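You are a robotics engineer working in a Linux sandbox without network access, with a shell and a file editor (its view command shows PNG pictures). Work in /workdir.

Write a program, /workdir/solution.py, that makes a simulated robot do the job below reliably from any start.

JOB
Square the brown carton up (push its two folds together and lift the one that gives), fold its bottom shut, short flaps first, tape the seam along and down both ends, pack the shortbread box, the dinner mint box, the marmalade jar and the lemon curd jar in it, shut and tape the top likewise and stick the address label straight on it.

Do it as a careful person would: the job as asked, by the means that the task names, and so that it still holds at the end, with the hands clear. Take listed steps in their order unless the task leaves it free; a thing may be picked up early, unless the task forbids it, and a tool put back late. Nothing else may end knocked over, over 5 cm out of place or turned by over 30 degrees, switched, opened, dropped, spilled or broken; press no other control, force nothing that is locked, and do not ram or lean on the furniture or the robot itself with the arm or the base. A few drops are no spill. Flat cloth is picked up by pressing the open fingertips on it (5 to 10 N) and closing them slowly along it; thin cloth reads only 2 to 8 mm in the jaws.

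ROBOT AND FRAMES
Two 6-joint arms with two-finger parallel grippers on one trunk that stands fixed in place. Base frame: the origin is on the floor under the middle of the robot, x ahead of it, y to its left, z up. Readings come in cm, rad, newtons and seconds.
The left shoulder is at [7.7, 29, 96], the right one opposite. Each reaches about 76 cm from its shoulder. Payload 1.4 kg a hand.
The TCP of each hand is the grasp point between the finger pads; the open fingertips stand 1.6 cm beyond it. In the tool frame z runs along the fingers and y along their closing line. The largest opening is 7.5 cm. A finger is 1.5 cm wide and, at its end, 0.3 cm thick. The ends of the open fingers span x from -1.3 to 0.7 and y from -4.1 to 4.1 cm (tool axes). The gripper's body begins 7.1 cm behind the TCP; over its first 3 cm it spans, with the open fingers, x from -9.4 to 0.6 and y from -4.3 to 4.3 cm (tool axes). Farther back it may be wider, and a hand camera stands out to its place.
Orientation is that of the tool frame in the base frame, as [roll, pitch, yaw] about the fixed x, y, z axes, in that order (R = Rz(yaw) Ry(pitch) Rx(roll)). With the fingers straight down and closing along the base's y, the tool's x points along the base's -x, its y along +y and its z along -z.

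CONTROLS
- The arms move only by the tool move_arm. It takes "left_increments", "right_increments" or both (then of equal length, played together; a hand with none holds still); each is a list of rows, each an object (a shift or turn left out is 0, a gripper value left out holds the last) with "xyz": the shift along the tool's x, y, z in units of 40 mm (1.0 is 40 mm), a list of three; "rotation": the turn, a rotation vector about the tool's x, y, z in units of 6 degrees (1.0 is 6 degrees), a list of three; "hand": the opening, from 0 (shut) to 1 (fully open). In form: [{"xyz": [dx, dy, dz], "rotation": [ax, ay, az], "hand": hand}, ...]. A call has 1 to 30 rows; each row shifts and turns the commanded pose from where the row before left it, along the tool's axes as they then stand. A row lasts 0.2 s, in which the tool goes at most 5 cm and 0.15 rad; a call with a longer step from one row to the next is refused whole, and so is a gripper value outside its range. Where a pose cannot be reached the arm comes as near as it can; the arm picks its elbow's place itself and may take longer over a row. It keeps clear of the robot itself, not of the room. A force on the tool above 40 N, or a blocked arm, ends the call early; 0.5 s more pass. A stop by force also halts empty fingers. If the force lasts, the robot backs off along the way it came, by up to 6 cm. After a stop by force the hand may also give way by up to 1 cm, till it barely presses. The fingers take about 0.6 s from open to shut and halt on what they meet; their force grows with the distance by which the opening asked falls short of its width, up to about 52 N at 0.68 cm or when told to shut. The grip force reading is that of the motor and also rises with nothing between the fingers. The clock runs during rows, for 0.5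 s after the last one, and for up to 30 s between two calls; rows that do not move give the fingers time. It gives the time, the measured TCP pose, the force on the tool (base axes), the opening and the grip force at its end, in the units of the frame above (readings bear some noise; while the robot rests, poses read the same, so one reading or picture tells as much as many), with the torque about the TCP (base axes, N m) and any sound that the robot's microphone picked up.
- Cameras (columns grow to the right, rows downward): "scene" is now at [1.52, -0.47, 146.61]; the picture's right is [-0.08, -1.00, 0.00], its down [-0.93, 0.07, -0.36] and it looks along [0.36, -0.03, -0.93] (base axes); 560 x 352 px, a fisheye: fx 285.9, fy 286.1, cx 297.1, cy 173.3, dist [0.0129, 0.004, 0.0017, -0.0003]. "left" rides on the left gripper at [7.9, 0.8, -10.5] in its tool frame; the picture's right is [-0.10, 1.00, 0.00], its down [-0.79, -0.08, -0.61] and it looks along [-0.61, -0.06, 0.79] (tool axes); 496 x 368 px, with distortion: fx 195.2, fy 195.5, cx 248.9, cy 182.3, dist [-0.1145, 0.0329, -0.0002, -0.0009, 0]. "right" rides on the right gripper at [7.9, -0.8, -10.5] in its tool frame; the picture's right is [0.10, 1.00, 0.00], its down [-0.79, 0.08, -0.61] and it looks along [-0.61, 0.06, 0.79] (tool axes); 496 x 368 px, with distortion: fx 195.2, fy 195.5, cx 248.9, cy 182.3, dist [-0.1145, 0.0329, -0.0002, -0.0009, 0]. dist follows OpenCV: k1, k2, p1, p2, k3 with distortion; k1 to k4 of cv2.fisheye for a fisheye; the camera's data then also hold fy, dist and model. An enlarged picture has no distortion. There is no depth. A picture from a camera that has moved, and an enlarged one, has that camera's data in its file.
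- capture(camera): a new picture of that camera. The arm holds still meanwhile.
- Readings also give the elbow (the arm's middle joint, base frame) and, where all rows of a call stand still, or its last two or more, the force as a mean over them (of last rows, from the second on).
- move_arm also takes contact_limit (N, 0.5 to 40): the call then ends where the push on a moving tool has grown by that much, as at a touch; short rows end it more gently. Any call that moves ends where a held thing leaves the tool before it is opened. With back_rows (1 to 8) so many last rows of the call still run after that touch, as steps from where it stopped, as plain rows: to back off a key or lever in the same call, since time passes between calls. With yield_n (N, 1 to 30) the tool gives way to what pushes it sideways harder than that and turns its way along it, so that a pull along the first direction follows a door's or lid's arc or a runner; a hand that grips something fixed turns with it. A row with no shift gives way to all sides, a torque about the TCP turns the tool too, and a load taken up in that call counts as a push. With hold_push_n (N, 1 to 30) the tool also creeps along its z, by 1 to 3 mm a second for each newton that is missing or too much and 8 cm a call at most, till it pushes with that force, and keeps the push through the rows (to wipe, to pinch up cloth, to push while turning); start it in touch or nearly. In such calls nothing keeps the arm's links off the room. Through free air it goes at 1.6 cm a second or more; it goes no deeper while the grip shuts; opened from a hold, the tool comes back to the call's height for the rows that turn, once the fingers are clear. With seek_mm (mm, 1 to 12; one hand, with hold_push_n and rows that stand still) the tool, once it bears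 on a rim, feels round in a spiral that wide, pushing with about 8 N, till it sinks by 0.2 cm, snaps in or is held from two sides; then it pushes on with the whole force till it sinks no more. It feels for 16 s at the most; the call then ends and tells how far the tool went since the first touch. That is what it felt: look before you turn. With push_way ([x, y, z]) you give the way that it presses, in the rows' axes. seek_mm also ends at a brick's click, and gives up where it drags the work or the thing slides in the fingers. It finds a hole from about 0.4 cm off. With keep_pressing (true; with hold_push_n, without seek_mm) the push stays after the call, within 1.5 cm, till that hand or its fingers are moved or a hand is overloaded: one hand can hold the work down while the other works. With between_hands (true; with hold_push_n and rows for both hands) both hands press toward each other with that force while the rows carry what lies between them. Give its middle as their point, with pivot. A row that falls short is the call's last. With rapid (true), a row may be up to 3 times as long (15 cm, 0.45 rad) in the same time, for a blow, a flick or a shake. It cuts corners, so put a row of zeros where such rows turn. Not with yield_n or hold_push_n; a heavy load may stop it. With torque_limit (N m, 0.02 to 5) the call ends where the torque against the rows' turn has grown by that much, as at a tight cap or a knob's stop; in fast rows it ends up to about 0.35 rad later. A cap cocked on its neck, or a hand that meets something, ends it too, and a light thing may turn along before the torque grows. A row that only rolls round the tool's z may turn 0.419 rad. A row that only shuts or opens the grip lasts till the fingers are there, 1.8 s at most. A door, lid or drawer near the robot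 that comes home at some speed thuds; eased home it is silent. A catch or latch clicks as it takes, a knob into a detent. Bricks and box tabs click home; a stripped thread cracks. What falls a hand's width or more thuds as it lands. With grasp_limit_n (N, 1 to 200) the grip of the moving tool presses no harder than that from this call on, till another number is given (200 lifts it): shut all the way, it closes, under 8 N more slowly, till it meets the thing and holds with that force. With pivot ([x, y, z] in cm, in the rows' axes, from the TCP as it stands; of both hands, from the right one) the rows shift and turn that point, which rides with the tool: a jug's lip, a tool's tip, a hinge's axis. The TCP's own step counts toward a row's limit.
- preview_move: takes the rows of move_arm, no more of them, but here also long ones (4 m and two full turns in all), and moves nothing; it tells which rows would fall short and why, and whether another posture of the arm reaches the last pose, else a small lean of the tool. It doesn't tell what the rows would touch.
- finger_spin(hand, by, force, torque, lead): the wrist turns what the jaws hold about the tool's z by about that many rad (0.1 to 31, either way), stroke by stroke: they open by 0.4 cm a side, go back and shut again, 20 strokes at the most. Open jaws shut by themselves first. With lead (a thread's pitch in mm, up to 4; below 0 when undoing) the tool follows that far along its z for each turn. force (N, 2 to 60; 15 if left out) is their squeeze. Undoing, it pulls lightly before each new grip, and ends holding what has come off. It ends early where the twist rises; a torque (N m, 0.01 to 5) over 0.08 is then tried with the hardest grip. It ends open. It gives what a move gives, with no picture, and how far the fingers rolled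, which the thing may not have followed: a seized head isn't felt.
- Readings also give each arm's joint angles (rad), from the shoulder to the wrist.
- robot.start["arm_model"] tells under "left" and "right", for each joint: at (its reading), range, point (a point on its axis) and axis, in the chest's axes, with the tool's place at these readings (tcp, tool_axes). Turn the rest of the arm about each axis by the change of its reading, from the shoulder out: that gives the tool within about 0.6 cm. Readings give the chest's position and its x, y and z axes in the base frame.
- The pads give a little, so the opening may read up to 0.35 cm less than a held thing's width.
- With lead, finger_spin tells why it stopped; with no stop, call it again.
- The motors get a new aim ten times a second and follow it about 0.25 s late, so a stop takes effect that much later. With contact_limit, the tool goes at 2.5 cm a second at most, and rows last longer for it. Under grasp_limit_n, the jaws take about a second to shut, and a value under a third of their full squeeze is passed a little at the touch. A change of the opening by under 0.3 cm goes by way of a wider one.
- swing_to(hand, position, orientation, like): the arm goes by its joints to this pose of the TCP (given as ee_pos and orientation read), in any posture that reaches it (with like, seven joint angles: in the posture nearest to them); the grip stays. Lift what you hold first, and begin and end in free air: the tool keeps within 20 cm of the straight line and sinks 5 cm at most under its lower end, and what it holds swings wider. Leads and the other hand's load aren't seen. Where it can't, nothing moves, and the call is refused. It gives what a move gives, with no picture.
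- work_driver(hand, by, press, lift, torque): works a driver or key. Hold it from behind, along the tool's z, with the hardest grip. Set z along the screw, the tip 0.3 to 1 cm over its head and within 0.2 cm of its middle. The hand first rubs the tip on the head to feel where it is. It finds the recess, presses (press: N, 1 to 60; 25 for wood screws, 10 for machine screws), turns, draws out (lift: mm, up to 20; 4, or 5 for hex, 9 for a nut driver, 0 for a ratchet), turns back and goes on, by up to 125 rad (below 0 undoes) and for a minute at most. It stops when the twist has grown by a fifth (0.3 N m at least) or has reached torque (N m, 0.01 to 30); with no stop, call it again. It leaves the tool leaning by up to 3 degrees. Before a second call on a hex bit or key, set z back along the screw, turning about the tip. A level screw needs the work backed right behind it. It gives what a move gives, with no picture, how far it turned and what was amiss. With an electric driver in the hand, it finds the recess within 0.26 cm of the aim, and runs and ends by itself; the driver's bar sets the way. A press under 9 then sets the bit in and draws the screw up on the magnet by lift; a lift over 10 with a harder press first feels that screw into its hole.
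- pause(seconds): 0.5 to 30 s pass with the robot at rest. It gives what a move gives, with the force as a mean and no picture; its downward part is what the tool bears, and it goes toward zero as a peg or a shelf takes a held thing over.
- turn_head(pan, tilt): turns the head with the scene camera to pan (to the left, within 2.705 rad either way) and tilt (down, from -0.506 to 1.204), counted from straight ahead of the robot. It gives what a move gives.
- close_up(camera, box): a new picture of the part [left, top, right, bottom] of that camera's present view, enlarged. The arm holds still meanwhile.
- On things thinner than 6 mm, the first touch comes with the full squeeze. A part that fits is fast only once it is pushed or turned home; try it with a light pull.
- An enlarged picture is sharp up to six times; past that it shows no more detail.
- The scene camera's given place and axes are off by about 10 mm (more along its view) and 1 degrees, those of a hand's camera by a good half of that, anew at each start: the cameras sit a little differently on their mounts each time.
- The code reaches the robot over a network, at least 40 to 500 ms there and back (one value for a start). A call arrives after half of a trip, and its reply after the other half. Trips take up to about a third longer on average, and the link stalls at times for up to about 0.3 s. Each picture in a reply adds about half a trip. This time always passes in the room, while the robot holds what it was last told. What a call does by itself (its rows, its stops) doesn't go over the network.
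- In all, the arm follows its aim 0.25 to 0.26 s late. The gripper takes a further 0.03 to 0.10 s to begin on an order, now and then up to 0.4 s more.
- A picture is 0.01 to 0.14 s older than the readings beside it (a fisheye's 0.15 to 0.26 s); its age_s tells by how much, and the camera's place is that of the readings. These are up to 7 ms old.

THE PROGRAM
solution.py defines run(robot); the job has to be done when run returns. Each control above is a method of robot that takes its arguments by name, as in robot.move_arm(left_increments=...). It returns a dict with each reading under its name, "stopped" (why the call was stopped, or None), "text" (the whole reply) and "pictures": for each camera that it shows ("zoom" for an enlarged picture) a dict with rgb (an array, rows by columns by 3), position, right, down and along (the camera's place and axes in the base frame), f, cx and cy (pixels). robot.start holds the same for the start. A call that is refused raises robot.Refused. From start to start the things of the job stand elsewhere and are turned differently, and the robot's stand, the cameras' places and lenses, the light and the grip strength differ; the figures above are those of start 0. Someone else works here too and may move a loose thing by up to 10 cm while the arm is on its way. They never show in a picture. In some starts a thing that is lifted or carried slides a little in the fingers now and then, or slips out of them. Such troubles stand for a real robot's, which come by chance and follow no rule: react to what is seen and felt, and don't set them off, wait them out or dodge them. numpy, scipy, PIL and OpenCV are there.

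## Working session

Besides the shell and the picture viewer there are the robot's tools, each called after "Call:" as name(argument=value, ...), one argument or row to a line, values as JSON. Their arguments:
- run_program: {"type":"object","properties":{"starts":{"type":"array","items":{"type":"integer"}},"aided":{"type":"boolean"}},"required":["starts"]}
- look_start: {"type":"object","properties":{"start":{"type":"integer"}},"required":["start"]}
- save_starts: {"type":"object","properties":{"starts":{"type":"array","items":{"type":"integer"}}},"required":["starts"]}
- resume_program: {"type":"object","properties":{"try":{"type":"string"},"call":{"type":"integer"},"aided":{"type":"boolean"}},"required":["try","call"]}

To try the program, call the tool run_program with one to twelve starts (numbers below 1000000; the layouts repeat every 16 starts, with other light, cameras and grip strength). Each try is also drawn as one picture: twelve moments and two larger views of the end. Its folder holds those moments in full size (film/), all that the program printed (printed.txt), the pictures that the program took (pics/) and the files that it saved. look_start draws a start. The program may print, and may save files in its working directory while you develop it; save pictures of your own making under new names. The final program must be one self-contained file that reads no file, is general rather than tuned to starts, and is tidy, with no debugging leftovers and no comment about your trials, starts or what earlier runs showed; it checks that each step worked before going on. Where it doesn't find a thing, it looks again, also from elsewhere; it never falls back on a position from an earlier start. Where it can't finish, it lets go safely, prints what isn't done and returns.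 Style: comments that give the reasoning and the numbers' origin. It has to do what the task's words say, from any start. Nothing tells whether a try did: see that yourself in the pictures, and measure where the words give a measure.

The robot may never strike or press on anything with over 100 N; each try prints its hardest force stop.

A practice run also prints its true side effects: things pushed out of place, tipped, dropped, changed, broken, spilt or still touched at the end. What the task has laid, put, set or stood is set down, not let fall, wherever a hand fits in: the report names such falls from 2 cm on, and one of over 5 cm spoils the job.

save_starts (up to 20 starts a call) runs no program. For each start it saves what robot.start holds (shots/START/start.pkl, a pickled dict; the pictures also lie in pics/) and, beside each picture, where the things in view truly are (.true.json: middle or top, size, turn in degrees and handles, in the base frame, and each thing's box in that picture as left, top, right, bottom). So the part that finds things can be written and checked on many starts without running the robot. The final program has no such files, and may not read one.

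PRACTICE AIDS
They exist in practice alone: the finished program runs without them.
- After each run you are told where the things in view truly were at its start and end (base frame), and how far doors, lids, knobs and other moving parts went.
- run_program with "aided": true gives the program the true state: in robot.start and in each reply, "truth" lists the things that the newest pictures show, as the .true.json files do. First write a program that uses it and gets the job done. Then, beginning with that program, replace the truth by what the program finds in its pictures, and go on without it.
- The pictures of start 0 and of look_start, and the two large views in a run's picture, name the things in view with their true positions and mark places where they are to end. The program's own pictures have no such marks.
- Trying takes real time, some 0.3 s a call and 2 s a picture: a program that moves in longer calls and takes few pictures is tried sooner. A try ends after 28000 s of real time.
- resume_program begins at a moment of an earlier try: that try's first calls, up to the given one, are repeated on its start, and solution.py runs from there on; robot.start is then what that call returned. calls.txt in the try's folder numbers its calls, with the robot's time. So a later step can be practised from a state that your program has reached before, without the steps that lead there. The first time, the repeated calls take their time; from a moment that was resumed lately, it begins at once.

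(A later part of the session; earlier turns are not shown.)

```bash
cd /workdir; wc -l s3/*; cat tools/mk3.sh; cat s3/f_job.py
```

```text
    86 s3/a_geom.py
   188 s3/b_kin.py
   201 s3/c_motion.py
   127 s3/d_things.py
   109 s3/dev.py
   206 s3/e_1see.py
   221 s3/e_2eye.py
    17 s3/e_3dry.py
    64 s3/e_truth.py
   487 s3/f_job.py
    67 s3/g_1flaps.py
   192 s3/g_2tape.py
   207 s3/g_3pack.py
   106 s3/g_4label.py
    29 s3/run.py
    29 s3/run_main.txt
  2336 total
#!/bin/bash
cd /workdir; cat s3/a_geom.py s3/b_kin.py s3/c_motion.py s3/d_things.py s3/dev.py s3/e_1see.py s3/e_2eye.py s3/e_3dry.py s3/f_job.py s3/g_*.py s3/run.py 2>/dev/null > solution.py; python3 -m py_compile solution.py


# ---------------------------------------------------------------- the job

WORK_PLACE = V(41, -15)


def work_turn(place):
    """The seam's azimuth at which, by the arms' model, they stay 6 cm apart while they tape."""
    return 129 + 0.45 * (place[0] - 40) + (place[1] + 12)


def gun_axes(c, lean):
    """The gun over a carton's seam, its handle `lean` degrees up from the way that the tape goes."""
    handle, side = c.u * cos(lean) + Z * sin(lean), cross(Z, c.u)
    return np.column_stack([-handle, cross(handle, side), side])


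def card_gauge(c):
    """Clearance of an arm, but for its fingers, from a carton."""
    room = Room()
    room.blocks = c.blocks()
    return room.gauge(touch=['box'])


class Unplanned(Failed):
    """No way was found to do a step; nothing has moved."""


class Job:
    def __init__(self, robot):
        self.b = Arms(robot)
        self.room = self.b.room
        self.eye = Eye(self.b)
        self.c = None     # the carton
        self.poses = {}   # origin and axes of each loose thing, where it was last seen or put down
        self.holds = {}   # for each hand that carries something: its name, origin and axes in the tool's axes
        self.packer, self.gun_home = 'left', None
        self.tip_height = -0.05  # of the right fingertip over the flat carton's right crease

    # ------------------------------------------------------------ looking, and trying again

    def place_carton(self, c):
        self.c = c
        self.room.drop('box')
        self.room.blocks.update(c.blocks())

    def place(self, name, origin, R):
        self.poses[name] = origin, R
        if name == 'gun':
            self.room.blocks.update(gun_blocks(origin, R))
        elif name == 'label':
            self.room.put('label feeder', V(*origin[:2], TABLE + 3.7) + R @ V(1.4, 0, 0), R, (14.2, 12, 7.6))
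        else:
            self.room.put(name, origin, R, GOODS[name])

    def hold(self, hand, name, origin, R):
        """Take note of where a thing is in the hand that holds it."""
        p, tool = self.b.pose(hand)
        self.holds[hand] = name, tool.T @ (origin - p), tool.T @ R
        self.b.load[hand] = carried(SHAPES[name], *self.holds[hand][1:])
        self.room.drop(name)

    def held(self, hand):
        (p, tool), (_, at, axes) = self.b.pose(hand), self.holds[hand]
        return p + tool @ at, tool @ axes

    def release(self, hand, gap):
        name, self.b.load[hand] = self.holds.pop(hand)[0], None
        self.place(name, *self.poses[name])
        self.b.grip(hand, gap, grasp_limit_n=200)

    def see_carton(self, *others, still=False):
        """Look at the carton. `others` are what it may be like if the last step went wrong. If it is
        poorly seen the hands get out of the way, unless they have to stay still."""
        c = self.c
        guesses = [c, *others]
        if not c.taped and c.flaps['far'] < 20:
            # It opens and shuts like a parallelogram, about the wall that lies on the table.
            guesses += [c.but(angle=a, mid=c.mid + c.u * WIDTH / 2 * (cos(c.angle) - cos(a)) * (c.n[2] < 0.5))
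                        for a in (2, 22, 45, 68, 90, 115)[3 * (c.n[2] > 0.5):] if abs(a - c.angle) > 10]
        found = self.eye.carton(guesses)
        if found[0] < 0.65 and not still:
            self.rest()
            found = max(found, self.eye.carton(guesses), key=first)
        told_carton(self, found)
        if found[0] > 0.5:
            self.place_carton(found[1])
        expect(found[0] > 0.5 or still, 'the carton was not found')
        return self.c

    def approach(self, goals, gap):
        """Travel to postures beside the carton, and check that nothing has moved it meanwhile."""
        self.b.travel(goals, gap)
        support, c = self.eye.carton([self.c])
        moved = max(norm((c.wall(k)[0] - self.c.wall(k)[0])[:2]) for k in SIDE)
        note('  approach', support, moved)
        if support > 0.6 and moved > 1.5:
            self.place_carton(c)
            raise Failed('the carton has been moved')

    def see(self, name):
        """Look for a loose thing: where it was, then all over the table, then from each hand."""
        eye = self.eye
        found = eye.confirm(name, *(self.poses.get(name) or eye.find(name, eye.view)[1:]))
        if found[0] < 0.65:
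            self.rest()
            found = max(found, eye.confirm(name, *eye.find(name, eye.overview())[1:]), key=first)
        for hand in SIDE:
            if found[0] < 0.5:
                self.b.travel({hand: reach(hand, V(34, 24 * SIDE[hand], 108), DOWN)})
                found = max(found, eye.find(name, eye.from_hand(hand)), key=first)
                self.rest()
        told_thing(self, name, found)
        expect(found[0] >= 0.5, f'the {name} was not found')
        self.place(name, *found[1:])

    def rest(self, hands=SIDE):
        """Hands up and to the sides, out of the head camera's view of the work."""
        goals = {h: reach(h, V(30, 42 * SIDE[h], 102), camera_out(X, 35)) for h in hands if h not in self.holds}
        goals = {h: q for h, q in goals.items() if norm(q - self.b.told[h]) > 0.2}
        if goals:
            self.b.travel(goals, 0)

    def back_off(self):
        """Draw the hands that are down at the work back along their fingers and up."""
        b = self.b
        for hand in sorted(SIDE, key=lambda h: -b.point(h)[2]):
            if b.gauge(hand)(spheres(hand, b.joints(hand), b.gap(hand), b.load[hand])).min() < 4:
                for way in (unit(Z - b.pose(hand)[1][:, 2]), Z, -b.pose(hand)[1][:, 2]):
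                    with suppress(Failed):
                        b.shift({hand: way * 7}, speed=10)
                        break

    def let_go(self):
        """After a mishap: put back what the hands still carry, and get them clear."""
        for tries_left in (2, 1, 0):
            # Fingers that have lost their hold take a second or two to shut.
            self.b.last = self.b.robot.pause(seconds=2.5)
            try:
                for hand in [h for h in self.holds if self.b.gap(h) < 1]:
                    self.release(hand, 0)
                self.back_off()
                self.rest()
                for hand, (name, *_) in list(self.holds.items()):
                    if name == 'gun':
                        self.lay_gun(*self.poses[name])
                    else:
                        self.stand(hand, *self.poses[name])
                return self.rest()
            except Failed:
                if not tries_left:
                    raise

    def attempt(self, step, *args, tries=3):
        """Do a step. If it fails, let go, look at everything afresh and have another go."""
        for _ in range(tries - 1):
            try:
                return step(*args)
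            except Failed as trouble:
                print(f'Trying again: {trouble}')
                note('AGAIN', step.__name__, trouble)
                self.let_go()
                self.see_carton()
                for name in [n for n in self.poses if self.room.has(n)]:
                    with suppress(Failed):
                        self.see(name)
        return step(*args)

    def survey(self):
        self.rest()
        self.eye.calibrate()
        support, c = self.eye.flat_carton()
        self.place_carton(c)
        if support < 0.65:
            self.see_carton()
        told_carton(self, (support, c))
        for name in LOOKS:
            self.see(name)

    # ------------------------------------------------------------ squaring up

    def fold_pose(self, hand, p, tilt=24):
        """Shut fingers at p, leaning away from the carton as far as the things around allow.
        They are a wedge of 17 degrees a side, so at 24 only their tip meets the card."""
        R = rot(self.c.n, SIDE[hand] * tilt) @ frame(-Z, self.c.n)
        return fit_pose(hand, p, TIP, R, self.room.gauge(ignore=['box', 'table']), room=0.8)[0]

    def folds(self):
        """Where the tips are to meet the folds (mid-wall, or beside that if there is more room),
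        and how far the carton is first to be pushed to the left to give the right hand room."""
        c, options = self.c, []
        for aside in (0, 1.2, 2.2, -1.2, -2.2):
            left = c.mid + c.u * (LENGTH / 2 + 0.2) - c.across * WIDTH / 2 + c.n * aside
            left[2] = TABLE + CARD
            ends = {'left': left, 'right': left - c.u * (LENGTH + 0.4) + c.across * WIDTH}
            for push in range(5):
                lean = [SIDE[h] * -tool_pose(h, self.fold_pose(h, p + c.u * (push + max(SIDE[h], 0))))[1][:, 2] @ c.u
                        for h, p in ends.items()]
                options.append((min(lean) - 0.005 * abs(aside) - 0.012 * push, push, ends))
        return max(options, key=lambda o: o[0])

    def meet_folds(self):
        """Set a fingertip against each fold. Returns where the left one is and how much further
        apart they read than the folds are."""
        b, u, flat = self.b, self.c.u, self.c.angle < 10
        _, push, ends = self.folds()
        start = {'left': ends['left'] + u * (push + 1.3), 'right': ends['right'] - u * 1.3}
        ends = {h: p + u * push for h, p in ends.items()}
        beside = {h: self.fold_pose(h, p) for h, p in start.items()}
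        note('beside', _, push, [tool_pose(h, q)[1][:, 2] * 10 for h, q in beside.items()])
        self.approach({h: offset(h, q, Z * 6) for h, q in beside.items()}, 0)
        if flat:
            # The squeeze's lever is 0.35 cm at best, and is lost unless each tip bears within about
            # 0.3 cm of its crease. So the tips feel for the table, and their height is trimmed from there.
            b.feel({h: offset(h, q, Z * (TABLE + 1.5 - start[h][2])) for h, q in beside.items()}, -Z, 3.2)
            for h in SIDE:
                b.correct(h, Z * (TABLE + 0.2 - b.point(h)[2]))
            ends['right'][2] += self.tip_height
            ends['left'][2] -= 0.1
        trim = dict.fromkeys(SIDE, 0.0)
        for short in np.arange(1.3, -1.8, -0.42):
            aims = {'left': ends['left'] + u * short,
                    'right': ends['right'] - u * (short + push * max(short, 0) / 1.3)}
            b.move({h: [self.fold_pose(h, p + Z * trim[h])] for h, p in aims.items()}, speed=6)
            span = (b.point('left') - b.point('right') - ends['left'] + ends['right']) @ u
            note('  ', round(short, 1), [np.round(10 * (b.point(h) - ends[h])) for h in SIDE])
            if short < 0.1 and span - 2 * short > 1.5:
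                break
            if span - 2 * short - push * max(short, 0) / 1.3 < 0.6:
                trim = {h: trim[h] + 0.5 * np.clip(p[2] - b.point(h)[2], -0.4, 0.4) for h, p in aims.items()}
        note('squeeze', b.bias, span)
        expect(-2 < span < 1.6, 'the fingers missed the folds')
        return ends['left'] + u * ((b.point('left') - ends['left']) @ u - span / 2), span

    def square_up(self):
        forces = iter((26, 26, 26, 28, 23, 26, 28, 23, 26))
        self.attempt(lambda: self.square(next(forces)), tries=9)

    def square(self, force):
        """Squeeze the flat carton's two folds between the fingertips and lift the right one along
        its arc. A crease gives back about 45 degrees, so the tube is bent on to 135, where it stops."""
        self.make_room()
        b, c = self.b, self.c
        u, flat = c.u, c.angle < 10
        if abs(c.angle - 90) < 20:
            return
        fold, span = self.meet_folds()
        # The bottom is slid 12 cm to the right on the way, so that the leaning tube stays over
        # the patch of table that the flat carton covered.
        room = 12 if flat else 0

        def stroke(a, squeeze, left=True):
            base = fold - u * min(room, WIDTH * (1 - cos(a)))
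            wall = Z * sin(a) - u * cos(a)
            low = base + Z * np.interp(a, (40, 70, 100), (0.1, 0.5, 0.8)) + u * span / 2
            high = base - u * (LENGTH + 0.4 + span / 2) + wall * np.interp(a, (25, 75, 100), (17, 15.5, 13))
            way = unit(low - high)
            # Past upright the right finger also bears down along the wall, to hold the tube still.
            along = -wall * np.interp(a, (90, 120), (0, 4.2)) if squeeze else ZERO
            if not left:
                way = u * sin(a) + Z * cos(a)
            q = {'right': pressing('right', self.fold_pose('right', high), way * squeeze + along)}
            if left:
                q['left'] = pressing('left', self.fold_pose('left', low, max(24, a - 66)), -way * squeeze - Z * (a < 20))
            return q

        def play(keys, left=True, **options):
            poses = [stroke(a, f, left) for a, f in keys]
            b.move({h: [q[h] for q in poses] for h in poses[0]}, **options)
            note(keys[-1], b.point('left') - fold, b.point('right') - fold, state(b))

        def apart():
            return norm(b.point('left') - b.point('right'))

        if flat:
            play([(2, 5)], speed=10, rest=1)
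            before = apart()
            # The creases creep at first, so the full squeeze is kept up for some seconds.
            play([(2, force)], speed=10)
            play([(6, force), (14, force)], speed=7, rest=14)
            play([(25, 18), (38, 10), (38, 5)], speed=7, rest=1)
            # Opened by 38 degrees, the folds are 2.2 cm nearer than when flat. Nearer still, the
            # right tip has slipped over its fold; if nothing gave, it was too low.
            nearer = before - apart()
            note('nearer', nearer, self.tip_height)
            if not DRY and not 1 < nearer < 3.8:
                self.tip_height += -0.27 if nearer > 3 or self.tip_height > 0.35 else 0.16
                play([(20, 6), (3, 4), (3, -3)], speed=7)
                raise Failed('the fold did not give')
        play([(a, 4 if a < 60 else 2.8) for a in (40, 55, 70, 85, 100, 112, 124) if a > c.angle], speed=10)
        b.move({'right': [stroke(124, 3.5, False)['right']]})
        b.shift({'left': -b.pose('left')[1][:, 2] * 14 + Z * 4}, speed=20)
        play([(133, 3.5), (142, 3.5)], False, speed=8, rest=15)
        play([(a, 0) for a in (135, 120, 105, 90, 75)], False, speed=10)
        b.shift({'right': -u * 4 + Z * 8})
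        middle = c.mid + u * ((fold - c.mid) @ u - room - LENGTH / 2)
        self.place_carton(c.but(mid=V(*middle[:2], LYING), angle=88))
        self.see_carton()
        expect(abs(self.c.angle - 90) < 20, 'the carton did not stay open')

    # ------------------------------------------------------------ carrying between both hands

    def clamp_poses(self, hand, keys, shift):
        """A score and postures that keep two open fingertips on an end wall through a row of carton
        poses. The hand may lean about the line through the tips, but not twist on the wall. A tube
        with no flap folded stays square only as far as that line runs across it."""
        gauge, off_card = self.room.gauge(ignore=['box']), [card_gauge(c) for c in keys]
        first, best = keys[0], (-9, None)
        loose = not first.taped and first.flaps['left'] < 40
        for kind, tilts in ((camera_out, (58, 65, 72, 80)), (camera_in, (56, 48, 63, 42, 72))):
            for twist in range(-90, 91, 5):
                across = abs(rot(first.u, twist) @ cross(first.u, Z) @ first.w)
                share = 0.25 + 0.75 * across ** 2 if loose else 1 - abs(twist) / 800
                worst, found = 9, []
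                for c, card in zip(keys, off_card):
                    turn = c.axes @ first.axes.T @ rot(first.u, twist)
                    tips = c.mid + SIDE[hand] * c.u * (LENGTH / 2 + CARD) + shift
                    options = []
                    for i, tilt in enumerate(tilts):
                        R = turn @ kind(-SIDE[hand] * first.u, tilt)
                        q, slack = solve(hand, tips - R @ TIP, R)
                        spare = min(slack.min(), 0.25)
                        if spare > max(best[0], 0):
                            s = spheres(hand, q, 7.5)
                            spare = min(spare, gauge(s).min() / 10, (card(s).min() - 2) / 10)
                        options.append((spare - 0.005 * i, i, q))
                    spare, _, q = max(options)
                    worst = min(worst, spare, 0.2 * share)
                    found.append(q)
                    if worst <= best[0]:
                        break
                else:
                    best = (worst, found)
        return best

    def pivot_poses(self, hand, keys, shift):
        """The same for shut fingertips, on which the wall can turn. From one pose to the next the
        hand may change its lean and spin by a step."""
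        gauge, ways = self.room.gauge(ignore=['box']), None
        for c in keys:
            ahead, card, onward = cross(c.u, Z), card_gauge(c), {}
            tip = c.mid + SIDE[hand] * c.u * (LENGTH / 2 + CARD) + shift
            for i, j in np.ndindex(5, 10):
                before = [(0.2, 0, [])] if ways is None else [
                    (w[0], w[1] - abs(i - k[0]) - abs(j - k[1]), w[2]) for k, w in ways.items()
                    if abs(i - k[0]) < 2 and abs(j - k[1]) < 2]
                R = rot(c.u, 60 - 15 * j) @ rot(ahead, -SIDE[hand] * (30 + 10 * i)) @ frame(-Z, -ahead)
                q, slack = solve(hand, tip - R @ TIP, R)
                if before and slack.min() > 0:
                    s = spheres(hand, q, 0)
                    spare = min(slack.min(), gauge(s).min() / 10, (card(s).min() - 0.5) / 6)
                    if spare > 0:
                        onward[i, j] = max(((min(w[0], spare), w[1] - 0.1 * abs(j - 4), w[2] + [q]) for w in before),
                                           key=lambda w: w[:2])
            ways = onward
        return max(ways.values(), key=lambda w: w[:2], default=(-9, 0, None))[::2]

    def way(self, goal, lift):
        """Carton poses from here to the goal, its lowest corner `lift` above the table in between."""
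        c = self.c.but(angle=90)
        turn = rvec(goal.axes @ c.axes.T)
        n = max(2, int(max(norm(turn) / 0.27, norm(goal.mid - c.mid) / 5)) + 1)
        keys = [c.turned(rmat(turn * k / n), c.mid + (goal.mid - c.mid) * k / n) for k in range(n + 1)]
        if lift:
            keys = [c] + [k.but(mid=k.mid + Z * (TABLE + lift - k.corners()[:, 2].min())) for k in keys] + keys[-1:]
        return keys

    def plan_carry(self, goals, lift, shift):
        """The way to the first of the goals that the arms manage with room to spare (0.1 rad, 1 cm),
        and for each hand its opening and postures. Two open tips steer the carton; one hand that
        does so is enough, and a taped carton slides between two single tips."""
        gauge, best = self.room.gauge(ignore=['box', 'table']), (-9, None)
        for goal in goals[:6] + goals[6:70:4]:
            keys = self.way(goal, lift)
            clear = [gauge(k.edges()).min() for k in keys]
            if min(clear) < min(1.0, clear[0] - 0.3):
                continue
            holds = {h: {7.5: self.clamp_poses(h, keys, shift), 0: self.pivot_poses(h, keys, shift)} for h in SIDE}
            for left, right in ((7.5, 7.5), (7.5, 0), (0, 7.5), (0, 0))[:3 + (self.c.taped and not lift)]:
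                spare = min(holds['left'][left][0], holds['right'][right][0])
                spare *= 0.8 + (left + right) / 75
                if spare > best[0]:
                    gaps = {'left': left, 'right': right}
                    best = (spare, keys, gaps, {h: holds[h][gaps[h]][1] for h in SIDE})
            if best[0] > 0.12:
                break
        if best[0] < 0.035:
            raise Unplanned('the arms cannot move the carton to any free place')
        note('carry', best[1][-1].mid, round(azimuth(best[1][-1].u)), best[0], list(best[2].values()))
        return best[1:]

    def carry(self, goals, lift):
        """Take the carton between both hands to one of the goals."""
        b = self.b
        # Pressing makes the leaning fingers ride up by 0.8 cm. The packed carton is taken higher up, for room.
        shift = Z * (1.0 if self.c.mid[2] < TABLE + 6 and not lift else -0.8)
        # The open tube buckles sideways under more than a few newtons.
        squeeze = 10 if self.c.taped else 8.5
        keys, gaps, q = self.plan_carry(goals, lift, shift)
        wide = 2.5 + abs(cos(self.c.angle)) * WIDTH / 2
        self.approach({h: offset(h, q[h][0], SIDE[h] * keys[0].u * wide) for h in SIDE}, gaps)
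        pressed = {h: [pressing(h, p, -SIDE[h] * c.u * squeeze) for p, c in zip(q[h], keys)] for h in SIDE}
        b.move({h: pressed[h][:1] for h in SIDE}, speed=7, rest=1)
        note('clamped', [b.point(h) - keys[0].mid for h in SIDE], state(b))
        b.move({h: pressed[h][1:] for h in SIDE}, speed=9)
        c = keys[-1]
        note('carried', [b.point(h) - c.mid for h in SIDE], state(b))
        held = (b.point('left') + b.point('right')) / 2
        if lift:
            b.move({h: [pressing(h, q[h][-1], -SIDE[h] * c.u * squeeze - Z * 3)] for h in SIDE}, speed=6)
        b.move({h: [q[h][-1], offset(h, q[h][-1], SIDE[h] * c.u * 3.5)] for h in SIDE}, speed=7)
        before = self.c
        self.place_carton(c.but(mid=V(*held[:2], c.mid[2])))
        self.see_carton(before, *([self.c.rolled(-90), self.c.rolled(90)] if lift else []))

    def spots(self, c, ideal, turn):
        """The carton, posed like c but for its azimuth turn(place), on free patches of the table,
        nearest the ideal place first."""
        c = c.turned(rot(Z, -azimuth(c.u)), c.mid)
        hull = cv2.convexHull(np.float32(c.corners()[:, :2] - c.mid[:2]))[:, 0]
        rim = np.vstack([np.linspace(a, b, 8) for a, b in zip(hull, np.roll(hull, 1, 0))])
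        body = np.vstack([np.c_[rim * k, np.full(len(rim), z), np.zeros(len(rim))]
                          for k in (1, 0.5) for z in (TABLE + 2, TABLE + 7.5)])
        gauge, found = self.room.gauge(ignore=['box', 'table']), []
        for x in np.arange(28, 56, 2.0):
            for y in np.arange(-30, 6, 2.0):
                R = rot(Z, turn(V(x, y)))
                there = carried(body, V(x, y, 0), R)
                if there[:, 0].min() > self.eye.front - 1 and gauge(there).min() > 2:
                    found.append(c.turned(R, V(x, y, c.mid[2])))
        return sorted(found, key=lambda k: norm((k.mid[:2] - ideal) * (1.5, 1)))

    def bring_carton(self, goals, lift):
        """Carry it to one of goals(); if need be by way of a place straight in front of the robot,
        where the wrists have most room."""
        try:
            self.carry(goals(), lift)
        except Unplanned:
            self.carry(self.spots(self.c.but(angle=90), V(39, -9), lambda place: 94), 0)
            self.carry(goals(), lift)

    def stand_up(self, ideal=V(38, -8)):
        """Turn the carton by quarters about its long axis, till the flaps that are to be folded are on top."""
        for _ in range(6):
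            c = self.c.but(angle=90)
            if c.n[2] < 0.7:
                c = c.rolled(90 if c.n @ cross(Z, c.u) > -0.7 else -90)
                self.bring_carton(lambda: self.spots(c, ideal if c.n[2] > 0.7 else V(38, -8), lambda place: 88), 2.0)
            elif abs(self.c.angle - 90) > 9:
                # Fingertips set across both end walls square them again.
                self.bring_carton(lambda: self.spots(c, ideal, lambda place: 90), 0)
            else:
                return
        expect(self.c.n[2] > 0.7 and abs(self.c.angle - 90) < 14, 'the carton would not stand up square')

    def work_score(self, c):
        """How much room (cm, up to 3) the right arm and the gun have for taping a carton that stands like c."""
        gauge, score = self.room.gauge(ignore=['box', 'gun', 'table']), 3.0
        grip = rot(Y, -12) @ rot(Z, 180) @ DOWN
        for u, z, lean in ((-17, -5, 110), (-11, 1.6, 78), (8, 1.6, 72), (14, -4.2, 42), (16, -4.2, 65)):
            roller, R = c.at(u, 0, z), gun_axes(c, lean)
            q, slack = solve('right', roller + R @ GUN_GRIP, R @ grip)
            score = min(score, 12 * slack.min(), gauge(np.vstack([spheres('right', q, 2.5), carried(GUN, roller, R)])).min())
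        return score

    def to_work(self, slack=0):
        """Slide the carton to where both arms have room for the flaps and the tape. They stay 6 cm
        apart there if the seam points as `work_turn` says; it may be off by `slack` degrees more."""
        for _ in range(4):
            c = self.c.but(angle=90)
            goals = [(self.work_score(k), k) for k in self.spots(c, WORK_PLACE, work_turn)[:60]]
            good = max([g[0] for g in goals], default=0)
            note('work', good, len(goals), self.work_score(c), azimuth(c.u) - work_turn(c.mid))
            if (-3 - slack < azimuth(c.u) - work_turn(c.mid) < 7 + slack and self.work_score(c) > min(good - 1.5, 0.5)
                    and c.corners()[:, 0].min() > self.eye.front - 3):
                return
            expect(goals, 'there is no room on the table to work on the carton')
            self.bring_carton(lambda: [k for score, k in goals if score > min(good - 0.5, 1.5)], 0)
            if DRY: return
        expect(False, 'the carton would not turn')

    def turn_over(self):
        c = self.c
        self.place_carton(Carton(c.mid, c.u, -c.n, taped=True))
        self.attempt(self.stand_up, V(35, -2))
        self.choose_packer()
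```

```bash
cd /workdir; cat s3/c_motion.py; cat s3/b_kin.py
```

```text
# ---------------------------------------------------------------- moving

class Stopped(Failed):
    """A move ended early."""


def as_rows(poses):
    return [{'xyz': (R.T @ (p2 - p) / 4).tolist(), 'rotation': (np.degrees(rvec(R.T @ R2)) / 6).tolist()}
            for (p, R), (p2, R2) in zip(poses, poses[1:])]


def falls_short(reply):
    return 'short by' in reply['text'] or 'out of reach' in reply['text']


class Arms:
    """Both arms: what they read, what they were last told, and how to move them."""

    def __init__(self, robot):
        self.robot = robot
        self.last = robot.start
        self.room = Room()
        self.bias = dict.fromkeys(SIDE, ZERO)  # where the fingertips truly are, less where they read
        self.told = {h: self.joints(h) for h in SIDE}
        self.adrift = set()  # hands whose command is in doubt since a stop
        self.load = {h: None for h in SIDE}  # spheres of what a hand carries, in tool axes

    def pose(self, hand):
        r, p, y = self.last[hand + '_orientation']
        return self.last[hand + '_ee_pos'] + self.bias[hand], rmat(y * Z) @ rmat(p * Y) @ rmat(r * X)

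    def correct(self, hand, by):
        """Take note that the hand truly is further on than was thought."""
        p, R = tool_pose(hand, self.told[hand])
        self.bias[hand] = self.bias[hand] + by
        self.told[hand] = solve(hand, p + by, R)[0]

    def point(self, hand, at=TIP):
        p, R = self.pose(hand)
        return p + R @ at

    def joints(self, hand):
        return solve(hand, *self.pose(hand))[0]

    def gap(self, hand):
        return self.last[hand + '_finger_gap']

    def gauge(self, hand, touch=(), ignore=(), other=None):
        """Clearance from the room and from the other arm (as it stands, or at the joints given)."""
        o = OTHER[hand]
        q = self.joints(o) if other is None else other
        return self.room.gauge(touch, ignore, spheres(o, q, self.gap(o), self.load[o]))

    def move(self, ways, gaps=None, speed=15.0, rest=0, **options):
        """Play joint way points, {hand: [q, ...]}, with the hands in step, at a speed in cm/s.
        `gaps` gives finger openings in cm, {way point: opening}, each set as the hands leave for
        that way point (or after the last). `rest` rows at the end let things settle."""
        poses = {h: [tool_pose(h, self.told[h])] for h in ways}
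        here = {h: self.told[h] for h in ways}
        first_row = [0]
        step, turn = min(4.6, speed / 5), min(0.14, max(0.04, speed / 110))
        for k in range(max(len(w) for w in ways.values())):
            there = {h: w[min(k, len(w) - 1)] for h, w in ways.items()}
            n = 1
            while True:
                leg = {h: [tool_pose(h, here[h] + (there[h] - here[h]) * i / n) for i in range(n + 1)] for h in ways}
                worst = max(max(norm(b[0] - a[0]) / step, norm(rvec(a[1].T @ b[1])) / turn)
                            for v in leg.values() for a, b in zip(v, v[1:]))
                if worst <= 1:
                    break
                n = max(n + 1, int(n * worst))
            for h in ways:
                poses[h] += leg[h][1:]
            here = there
            first_row.append(first_row[-1] + n)
        rows = {h: as_rows(v + v[-1:] * rest) for h, v in poses.items()}
        for h in rows:
            for k, gap in (gaps or {}).items():
                rows[h][first_row[k]]['hand'] = min(1.0, (gap[h] if isinstance(gap, dict) else gap) / 7.5)
        for i in range(0, len(rows[h]), 30):
            self.last = self.robot.move_arm(**{h + '_increments': r[i:i + 30] for h, r in rows.items()}, **options)
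            if self.last['stopped'] or falls_short(self.last):
                # After a stop the robot aims both arms at where they stand.
                for h in SIDE if self.last['stopped'] else ways:
                    self.told[h] = self.joints(h)
                    self.adrift.add(h)
                raise Stopped(self.last['stopped'] or 'a pose is out of reach')
        self.told.update(here)

    def allowed(self, hand, way):
        """Whether the robot, which keeps its arms apart by its own measure, would go through these postures."""
        rows = as_rows([tool_pose(hand, q) for q in [self.told[hand]] + way])
        reply = self.robot.preview_move(**{hand + '_increments': rows})
        note('  preview', reply['text'][:200])
        return not falls_short(reply)

    def anchor(self, hand):
        """Rows are relative, so in free air after a stop the hand is told its pose outright."""
        p, R = tool_pose(hand, self.told[hand])
        angles = [math.atan2(R[2, 1], R[2, 2]), -math.asin(R[2, 0]), math.atan2(R[1, 0], R[0, 0])]
        with suppress(self.robot.Refused):
            self.last = self.robot.swing_to(hand=hand, position=(p - self.bias[hand]).tolist(), orientation=angles,
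                                            like=np.insert(self.told[hand], 2, 0).tolist())
            self.adrift.discard(hand)
        note('anchor', hand, self.pose(hand)[0] - p, self.adrift)

    def grip(self, hand, gap, **options):
        self.move({hand: [self.told[hand]]}, {0: gap}, rest=2, **options)

    def shift(self, shifts, **options):
        """Move hands straight on, {hand: vector}, from where they stand, which lets off any push."""
        self.move({h: line(h, self.joints(h), by) for h, by in shifts.items()}, **options)

    def feel(self, starts, way, far, step=0.4):
        """From postures {hand: q}, step each hand along a direction till it lags: it has met something.
        The force reading is too coarse for a light touch, but the joints give, and that shows."""
        self.move({h: [offset(h, q, -way * step), q] for h, q in starts.items()}, speed=8)
        origin = {h: self.point(h) @ way for h in starts}
        for k in range(1, int(far / step) + 1):
            self.move({h: [offset(h, starts[h], way * step * k)] for h in origin}, speed=5)
            note('   feel', k, [round(step * k - self.point(h) @ way + o, 2) for h, o in origin.items()])
            origin = {h: o for h, o in origin.items() if step * k - (self.point(h) @ way - o) < 0.5}
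            if not origin:
                return
        expect(False, 'nothing was felt where it should be')

    def travel(self, goals, gap=None, speed=23.0):
        """Go to postures, {hand: q}, round whatever is in the way. Fingers that are to narrow do
        so at the start; those that are to widen do so at the end."""
        def path(h, other):
            task = h, self.told[h], goals[h], self.gauge(h, other=other), self.gap(h), self.load[h]
            with suppress(Failed):
                return find_path(*task, 3.5, 200)
            return find_path(*task, 2.0, 1500)

        def go(ways):
            if gap is None:
                self.move(ways, None, speed)
            else:
                last = gap if isinstance(gap, dict) else dict.fromkeys(ways, gap)
                narrow = {h: min(last[h], self.gap(h)) for h in ways}
                self.move(ways, {0: narrow, max(len(w) for w in ways.values()): last}, speed,
                          rest=1 + 2 * any(last[h] > narrow[h] + 0.5 for h in ways))
            for h in self.adrift & set(ways):
                self.anchor(h)

        if len(goals) == 2:
            ways = {h: path(h, goals[OTHER[h]]) for h in goals}
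            if self.apart(ways):
                return go(ways)
        # One at a time, first the hand whose goal is further from the other arm.
        for h in sorted(goals, key=lambda h: -self.gauge(h, ignore=tuple(self.room.blocks)[1:])(
                spheres(h, goals[h], self.gap(h))).min()):
            go({h: path(h, None)})

    def apart(self, ways):
        """Whether the arms stay 3.5 cm apart when both ways are played in step."""
        for k in np.arange(0, max(len(w) for w in ways.values()), 0.1):
            a, b = (spheres(h, w[0] + (w[1] - w[0]) * (k % 1), self.gap(h), self.load[h]) for h in ways
                    for w in [([self.told[h]] + ways[h] + ways[h][-1:] * 99)[int(k):]])
            if (norm(a[:, None, :3] - b[:, :3], axis=2) - a[:, 3:] - b[:, 3]).min() < 3.5:
                return False
        return True


def reach(hand, p, R, at=ZERO):
    """Joints for a pose of a tool point, leaning the tool where a joint would hit its limit."""
    q, short = fit_pose(hand, p + R @ (TIP - at), TIP, R, spare=0.05)
    if short > 0.3:
        raise Failed(f'the {hand} arm cannot reach {np.round(p)}')
    return q


def offset(hand, q, by):
    p, R = tool_pose(hand, q)
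    return reach(hand, p + by, R)


def line(hand, q, by):
    """Way points that take the tool straight on from the pose at q."""
    n = int(norm(by) / 3) + 1
    return [offset(hand, q, by * k / n) for k in range(1, n + 1)]


def camera_in(way, tilt):
    """Fingers tilted from straight down toward a level direction, the camera on that side."""
    return frame(way * sin(tilt) - Z * cos(tilt), way * cos(tilt) + Z * sin(tilt))


def camera_out(way, tilt):
    """The same with the camera on the other side."""
    return camera_in(way, tilt) @ rot(Z, 180)


def pressing(hand, q, force, at=TIP, torque=ZERO):
    """The command that holds the arm at q while it exerts a force."""
    q = np.clip(q + deflection(hand, q, force, at, torque), LOW + 0.03, HIGH - 0.03)
    q[2] = max(q[2], CRANK + 0.12)
    return q


# ---------------------------------------------------------------- the arms' model
# Link lengths and joint ranges are those of robot.start["arm_model"]. Its third
# joint is fixed, which leaves six: pan, three pitches, wrist yaw and roll.

SIDE = {'left': 1, 'right': -1}
OTHER = {'left': 'right', 'right': 'left'}
LOW = V(-2.583, -1.536, 0.035, -1.536, 0.035, -2.059)
HIGH = V(3.019, 2.059, 3.054, 1.536, 3.107, 2.059)
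UPPER, FORE, CRANK = 26.4, math.hypot(24.5, 6), math.atan2(6, 24.5)
WRIST = V(-4.4, 0, -16.63)          # where the yaw and roll axes meet, in tool axes
SPRING = V(80, 80, 80, 10, 10, 10)  # N m per rad by which a joint lags its command
TIP = V(0, 0, 1.5)
# On the fingers' sloping edge, which is level when they tilt by 40 degrees: a point 4 cm from
# the tip, and the point midway between tip and heel.
FINGER_EDGE, FINGER_BAR = V(-3.2, 0, -1.4), V(-5.05, 0, -2.05)


def solve(hand, p, R):
    """Joint angles for a TCP pose, and how far each is from its limit (rad, below 0 if past)."""
    s = SIDE[hand]
    w = p + R @ WRIST - V(6, 30 * s, 96)
    pan = math.atan2(w[1], w[0])
    ca, sa = math.cos(pan), math.sin(pan)
    (xx, _, zx), (xy, _, zy), (xz, _, zz) = ca * R[0] + sa * R[1], ca * R[1] - sa * R[0], R[2]
    yaw, pitch = math.asin(max(-1, min(1, zy))), math.atan2(-zx, -zz)
    ct, st, cb, sb = math.cos(pitch), math.sin(pitch), math.cos(yaw), math.sin(yaw)
    roll = math.atan2(-(st * sb * xx + cb * xy + ct * sb * xz), st * xz - ct * xx)
    r, h = math.hypot(w[0], w[1]) - 2 + 7.4 * st, w[2] + 7.4 * ct
    d = math.hypot(r, h)
    bend = math.acos(max(-1, min(1, (d * d - UPPER ** 2 - FORE ** 2) / (2 * UPPER * FORE))))
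    lift = math.atan2(r, h) - math.atan2(FORE * math.sin(bend), UPPER + FORE * math.cos(bend))
    elbow = bend + CRANK
    wrist = (pitch - lift - elbow) % (2 * math.pi) - math.pi
    q = V(-s * pan, lift, elbow, wrist, math.pi / 2 + s * yaw, s * roll)
    slack = np.minimum(q - LOW, HIGH - q)
    slack[2] = min(HIGH[2] - elbow, (UPPER + FORE - d) / 16)  # near straight, the elbow reads large false forces
    return q, slack


def links(hand, q):
    """Shoulder, elbow and wrist-pitch points, the last link's axes, and the TCP pose."""
    s = SIDE[hand]
    R = rmat((0, 0, -s * q[0]))
    shoulder = V(6, 30 * s, 96) + 2 * R[:, 0]
    elbow = shoulder + UPPER * (R @ V(math.sin(q[1]), 0, math.cos(q[1])))
    knuckle = elbow + R @ rmat((0, q[1] + q[2] - math.pi / 2, 0)) @ V(24.5, 0, 6)
    link = R @ rmat((0, q[1] + q[2] + q[3] - math.pi, 0))
    R = link @ rmat((s * (q[4] - math.pi / 2), 0, 0)) @ rmat((0, 0, s * q[5])) @ DOWN
    return shoulder, elbow, knuckle, link, knuckle - 7.4 * link[:, 2] - R @ WRIST, R


def tool_pose(hand, q):
    return links(hand, q)[4:]


def jacobian(hand, q):
    """Tool shift (m) and turn (rad) per rad of each joint."""
    p, R = tool_pose(hand, q)
    moved = [tool_pose(hand, q + 1e-5 * e) for e in np.eye(6)]
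    return np.array([np.r_[(p2 - p) / 100, rvec(R2 @ R.T)] for p2, R2 in moved]).T / 1e-5


def deflection(hand, q, force, at=TIP, torque=ZERO):
    """The joints are springs: so far they must be told beyond q to exert a force at a tool point."""
    arm = tool_pose(hand, q)[1] @ at / 100
    return jacobian(hand, q).T @ np.r_[force, torque + cross(arm, force)] / SPRING


# The gripper as spheres (x, y, z, radius) in tool axes. A finger is a triangular plate: its
# edge on the camera's side is straight, the other slopes back to a heel. It thickens outward
# from 0.3 cm at the tip to 2.8 cm at its root.
FINGER_XZ = [(0.4, 1.3), (-0.5, 1.3), (0.3, 0), (-1.5, 0.1), (0.1, -1.4), (-2.4, -1.1), (-1.2, -2.4),
             (-0.2, -3), (-3.5, -2.5), (-2.4, -3.9), (-4.6, -3.9), (-0.6, -4.7), (-6, -5.4),
             (-0.8, -6.2), (-3.2, -6), (-8.1, -6.4)]
FINGER = np.array([(x, r, z, r) for x, z in FINGER_XZ for r in [0.15 + 0.16 * (1.6 - z)]])
PALM = np.array([(x, y, -8.3, 1.3) for x in (-8.2, -5.7, -3.1, -0.6) for y in (-3.1, -1, 1, 3.1)]
                + [(-4.4, 0, z, 3) for z in (-10.8, -13, -15)]
                + [(x, 0, -12, 0.7) for x in (-0.5, 1, 2.5, 4, 5.5)] + [(8.3, 0, -11.6, 2.1)])
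N_FINGER = 2 * len(FINGER)


def spheres(hand, q, gap, load=None):
    """The whole arm as spheres in the base frame, the fingers first."""
    shoulder, elbow, knuckle, link, p, R = links(hand, q)
    finger = FINGER + (0, gap / 2, 0, 0)
    tool = np.vstack([finger, finger * (1, -1, 1, 1), PALM] + ([] if load is None else [load]))
    tool[:, :3] = p + tool[:, :3] @ R.T
    wrist = knuckle + np.array([(0, 0, 0), (0, 0, -5), (3.5, 0, -5), (6.5, 0, -5)]) @ link.T
    fore = elbow + np.outer(np.linspace(0, 0.85, 7), knuckle - elbow)
    upper = shoulder + np.outer(np.linspace(0.4, 0.85, 4), elbow - shoulder)
    return np.vstack([tool, np.c_[np.vstack([wrist, fore, upper]), np.full(15, 4.0)]])


class Room:
    """Named blocks (middle, axes, size) that the arms keep clear of."""

    def __init__(self):
        # The robot's own deck and the pole that carries its head.
        self.blocks = {'deck': (V(4.5, 0, 84), I3, V(24, 86, 10)), 'pole': (V(-4, 0, 120), I3, V(6, 6, 70))}

    def put(self, name, middle, axes, size):
        self.blocks[name] = (middle, axes, V(*size))

    def has(self, prefix):
        return any(k.startswith(prefix) for k in self.blocks)

    def drop(self, prefix):
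        self.blocks = {k: v for k, v in self.blocks.items() if not k.startswith(prefix)}

    def gauge(self, touch=(), ignore=(), others=None):
        """A function that gives each sphere's clearance. Fingers may meet the blocks in touch."""
        names = [k for k in self.blocks if not k.startswith(tuple(ignore))]
        middle, axes, size = (np.array([self.blocks[k][i] for k in names]) for i in range(3))
        free = np.array([k.startswith(tuple(touch)) for k in names])

        def clearance(s):
            d = np.abs((s[None, :, :3] - middle[:, None]) @ axes) - size[:, None] / 2
            d = norm(np.maximum(d, 0), axis=2) + np.minimum(d.max(2), 0)
            d[free, :N_FINGER] = 99
            d = d.min(0)
            if others is not None:
                d = np.minimum(d, (norm(s[:, None, :3] - others[:, :3], axis=2) - others[:, 3]).min(1))
            return d - s[:, 3]
        return clearance


def fit_pose(hand, point, at, R0, gauge=None, gap=0.0, weight=I3, room=1.0, spare=0.12, load=None):
    """The joint angles that put the tool point `at` on `point`, turned as near R0 as the joint
    limits (with `spare` rad left) and the obstacles (with `room` cm left) allow. `weight` says
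    how much a turn about each of its rows counts. Also returns the worst shortfall."""
    def state(v):
        R = rmat(v) @ R0
        q, slack = solve(hand, point - R @ at, R)
        short = [10 * np.maximum(0, spare - slack)]
        if gauge:
            short.append(np.maximum(0, room - gauge(spheres(hand, q, gap, load))))
        return q, np.concatenate(short)

    q, short = state(ZERO)
    if short.max() > 0:
        v = least_squares(lambda v: np.r_[weight @ v, 4 * state(v)[1]], ZERO, max_nfev=40, xtol=1e-4).x
        q, short = state(v)
    return q, short.max()


def find_path(hand, q0, q1, gauge, gap, load, room, rounds):
    """Way points in joint space from q0 to q1: straight if that is free, else by two random
    trees, shortened afterwards. A sphere that is nearer than `room` to something at either end
    may stay that near."""
    def clear(q):
        return gauge(spheres(hand, q, gap, load))

    c0, c1 = clear(q0), clear(q1)

    def free(q):
        near = [np.where(c < room, c - 0.25, room) + max(0, 6 * norm(q - e) - 2) for c, e in ((c0, q0), (c1, q1))]
        return q[2] > CRANK + 0.2 and np.all(clear(q) >= np.minimum(room, np.minimum(*near)))

    def edge(a, b):
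        n = int(np.abs((b - a) * V(50, 50, 45, 28, 22, 14)).sum() / 2) + 2
        order = sorted(range(1, n), key=lambda k: -(k & -k))
        return all(free(a + (b - a) * k / n) for k in order)

    if edge(q0, q1):
        return [q1]
    rng = np.random.default_rng(0)
    trees = [[[q0]], [[q1]]]
    for k in range(rounds):
        mine, theirs = trees[k % 2], trees[1 - k % 2]
        aim = np.clip(q0 + (q1 - q0) * rng.random() + rng.normal(0, 0.25 + k / 1500, 6), LOW + 0.1, HIGH - 0.1)
        branch = min(mine, key=lambda b: norm(b[-1] - aim))
        q = branch[-1] + (aim - branch[-1]) * min(1, rng.uniform(0.15, 0.7) / norm(aim - branch[-1]))
        if not (free(q) and edge(branch[-1], q)):
            continue
        mine.append(branch + [q])
        for meet in sorted(theirs, key=lambda b: norm(b[-1] - q))[:2]:
            if edge(q, meet[-1]):
                path = mine[-1] + meet[::-1]
                path = path[::-1] if k % 2 else path
                for _ in range(40):
                    u, v = sorted(rng.uniform(0, len(path) - 1, 2))
                    a, b = (path[int(w)] + (path[int(w) + 1] - path[int(w)]) * (w % 1) for w in (u, v))
                    if int(u) < int(v) and edge(a, b):
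                        path = path[:int(u) + 1] + [a, b] + path[int(v) + 1:]
                return path[1:]
    raise Failed(f'no free way for the {hand} arm')
```

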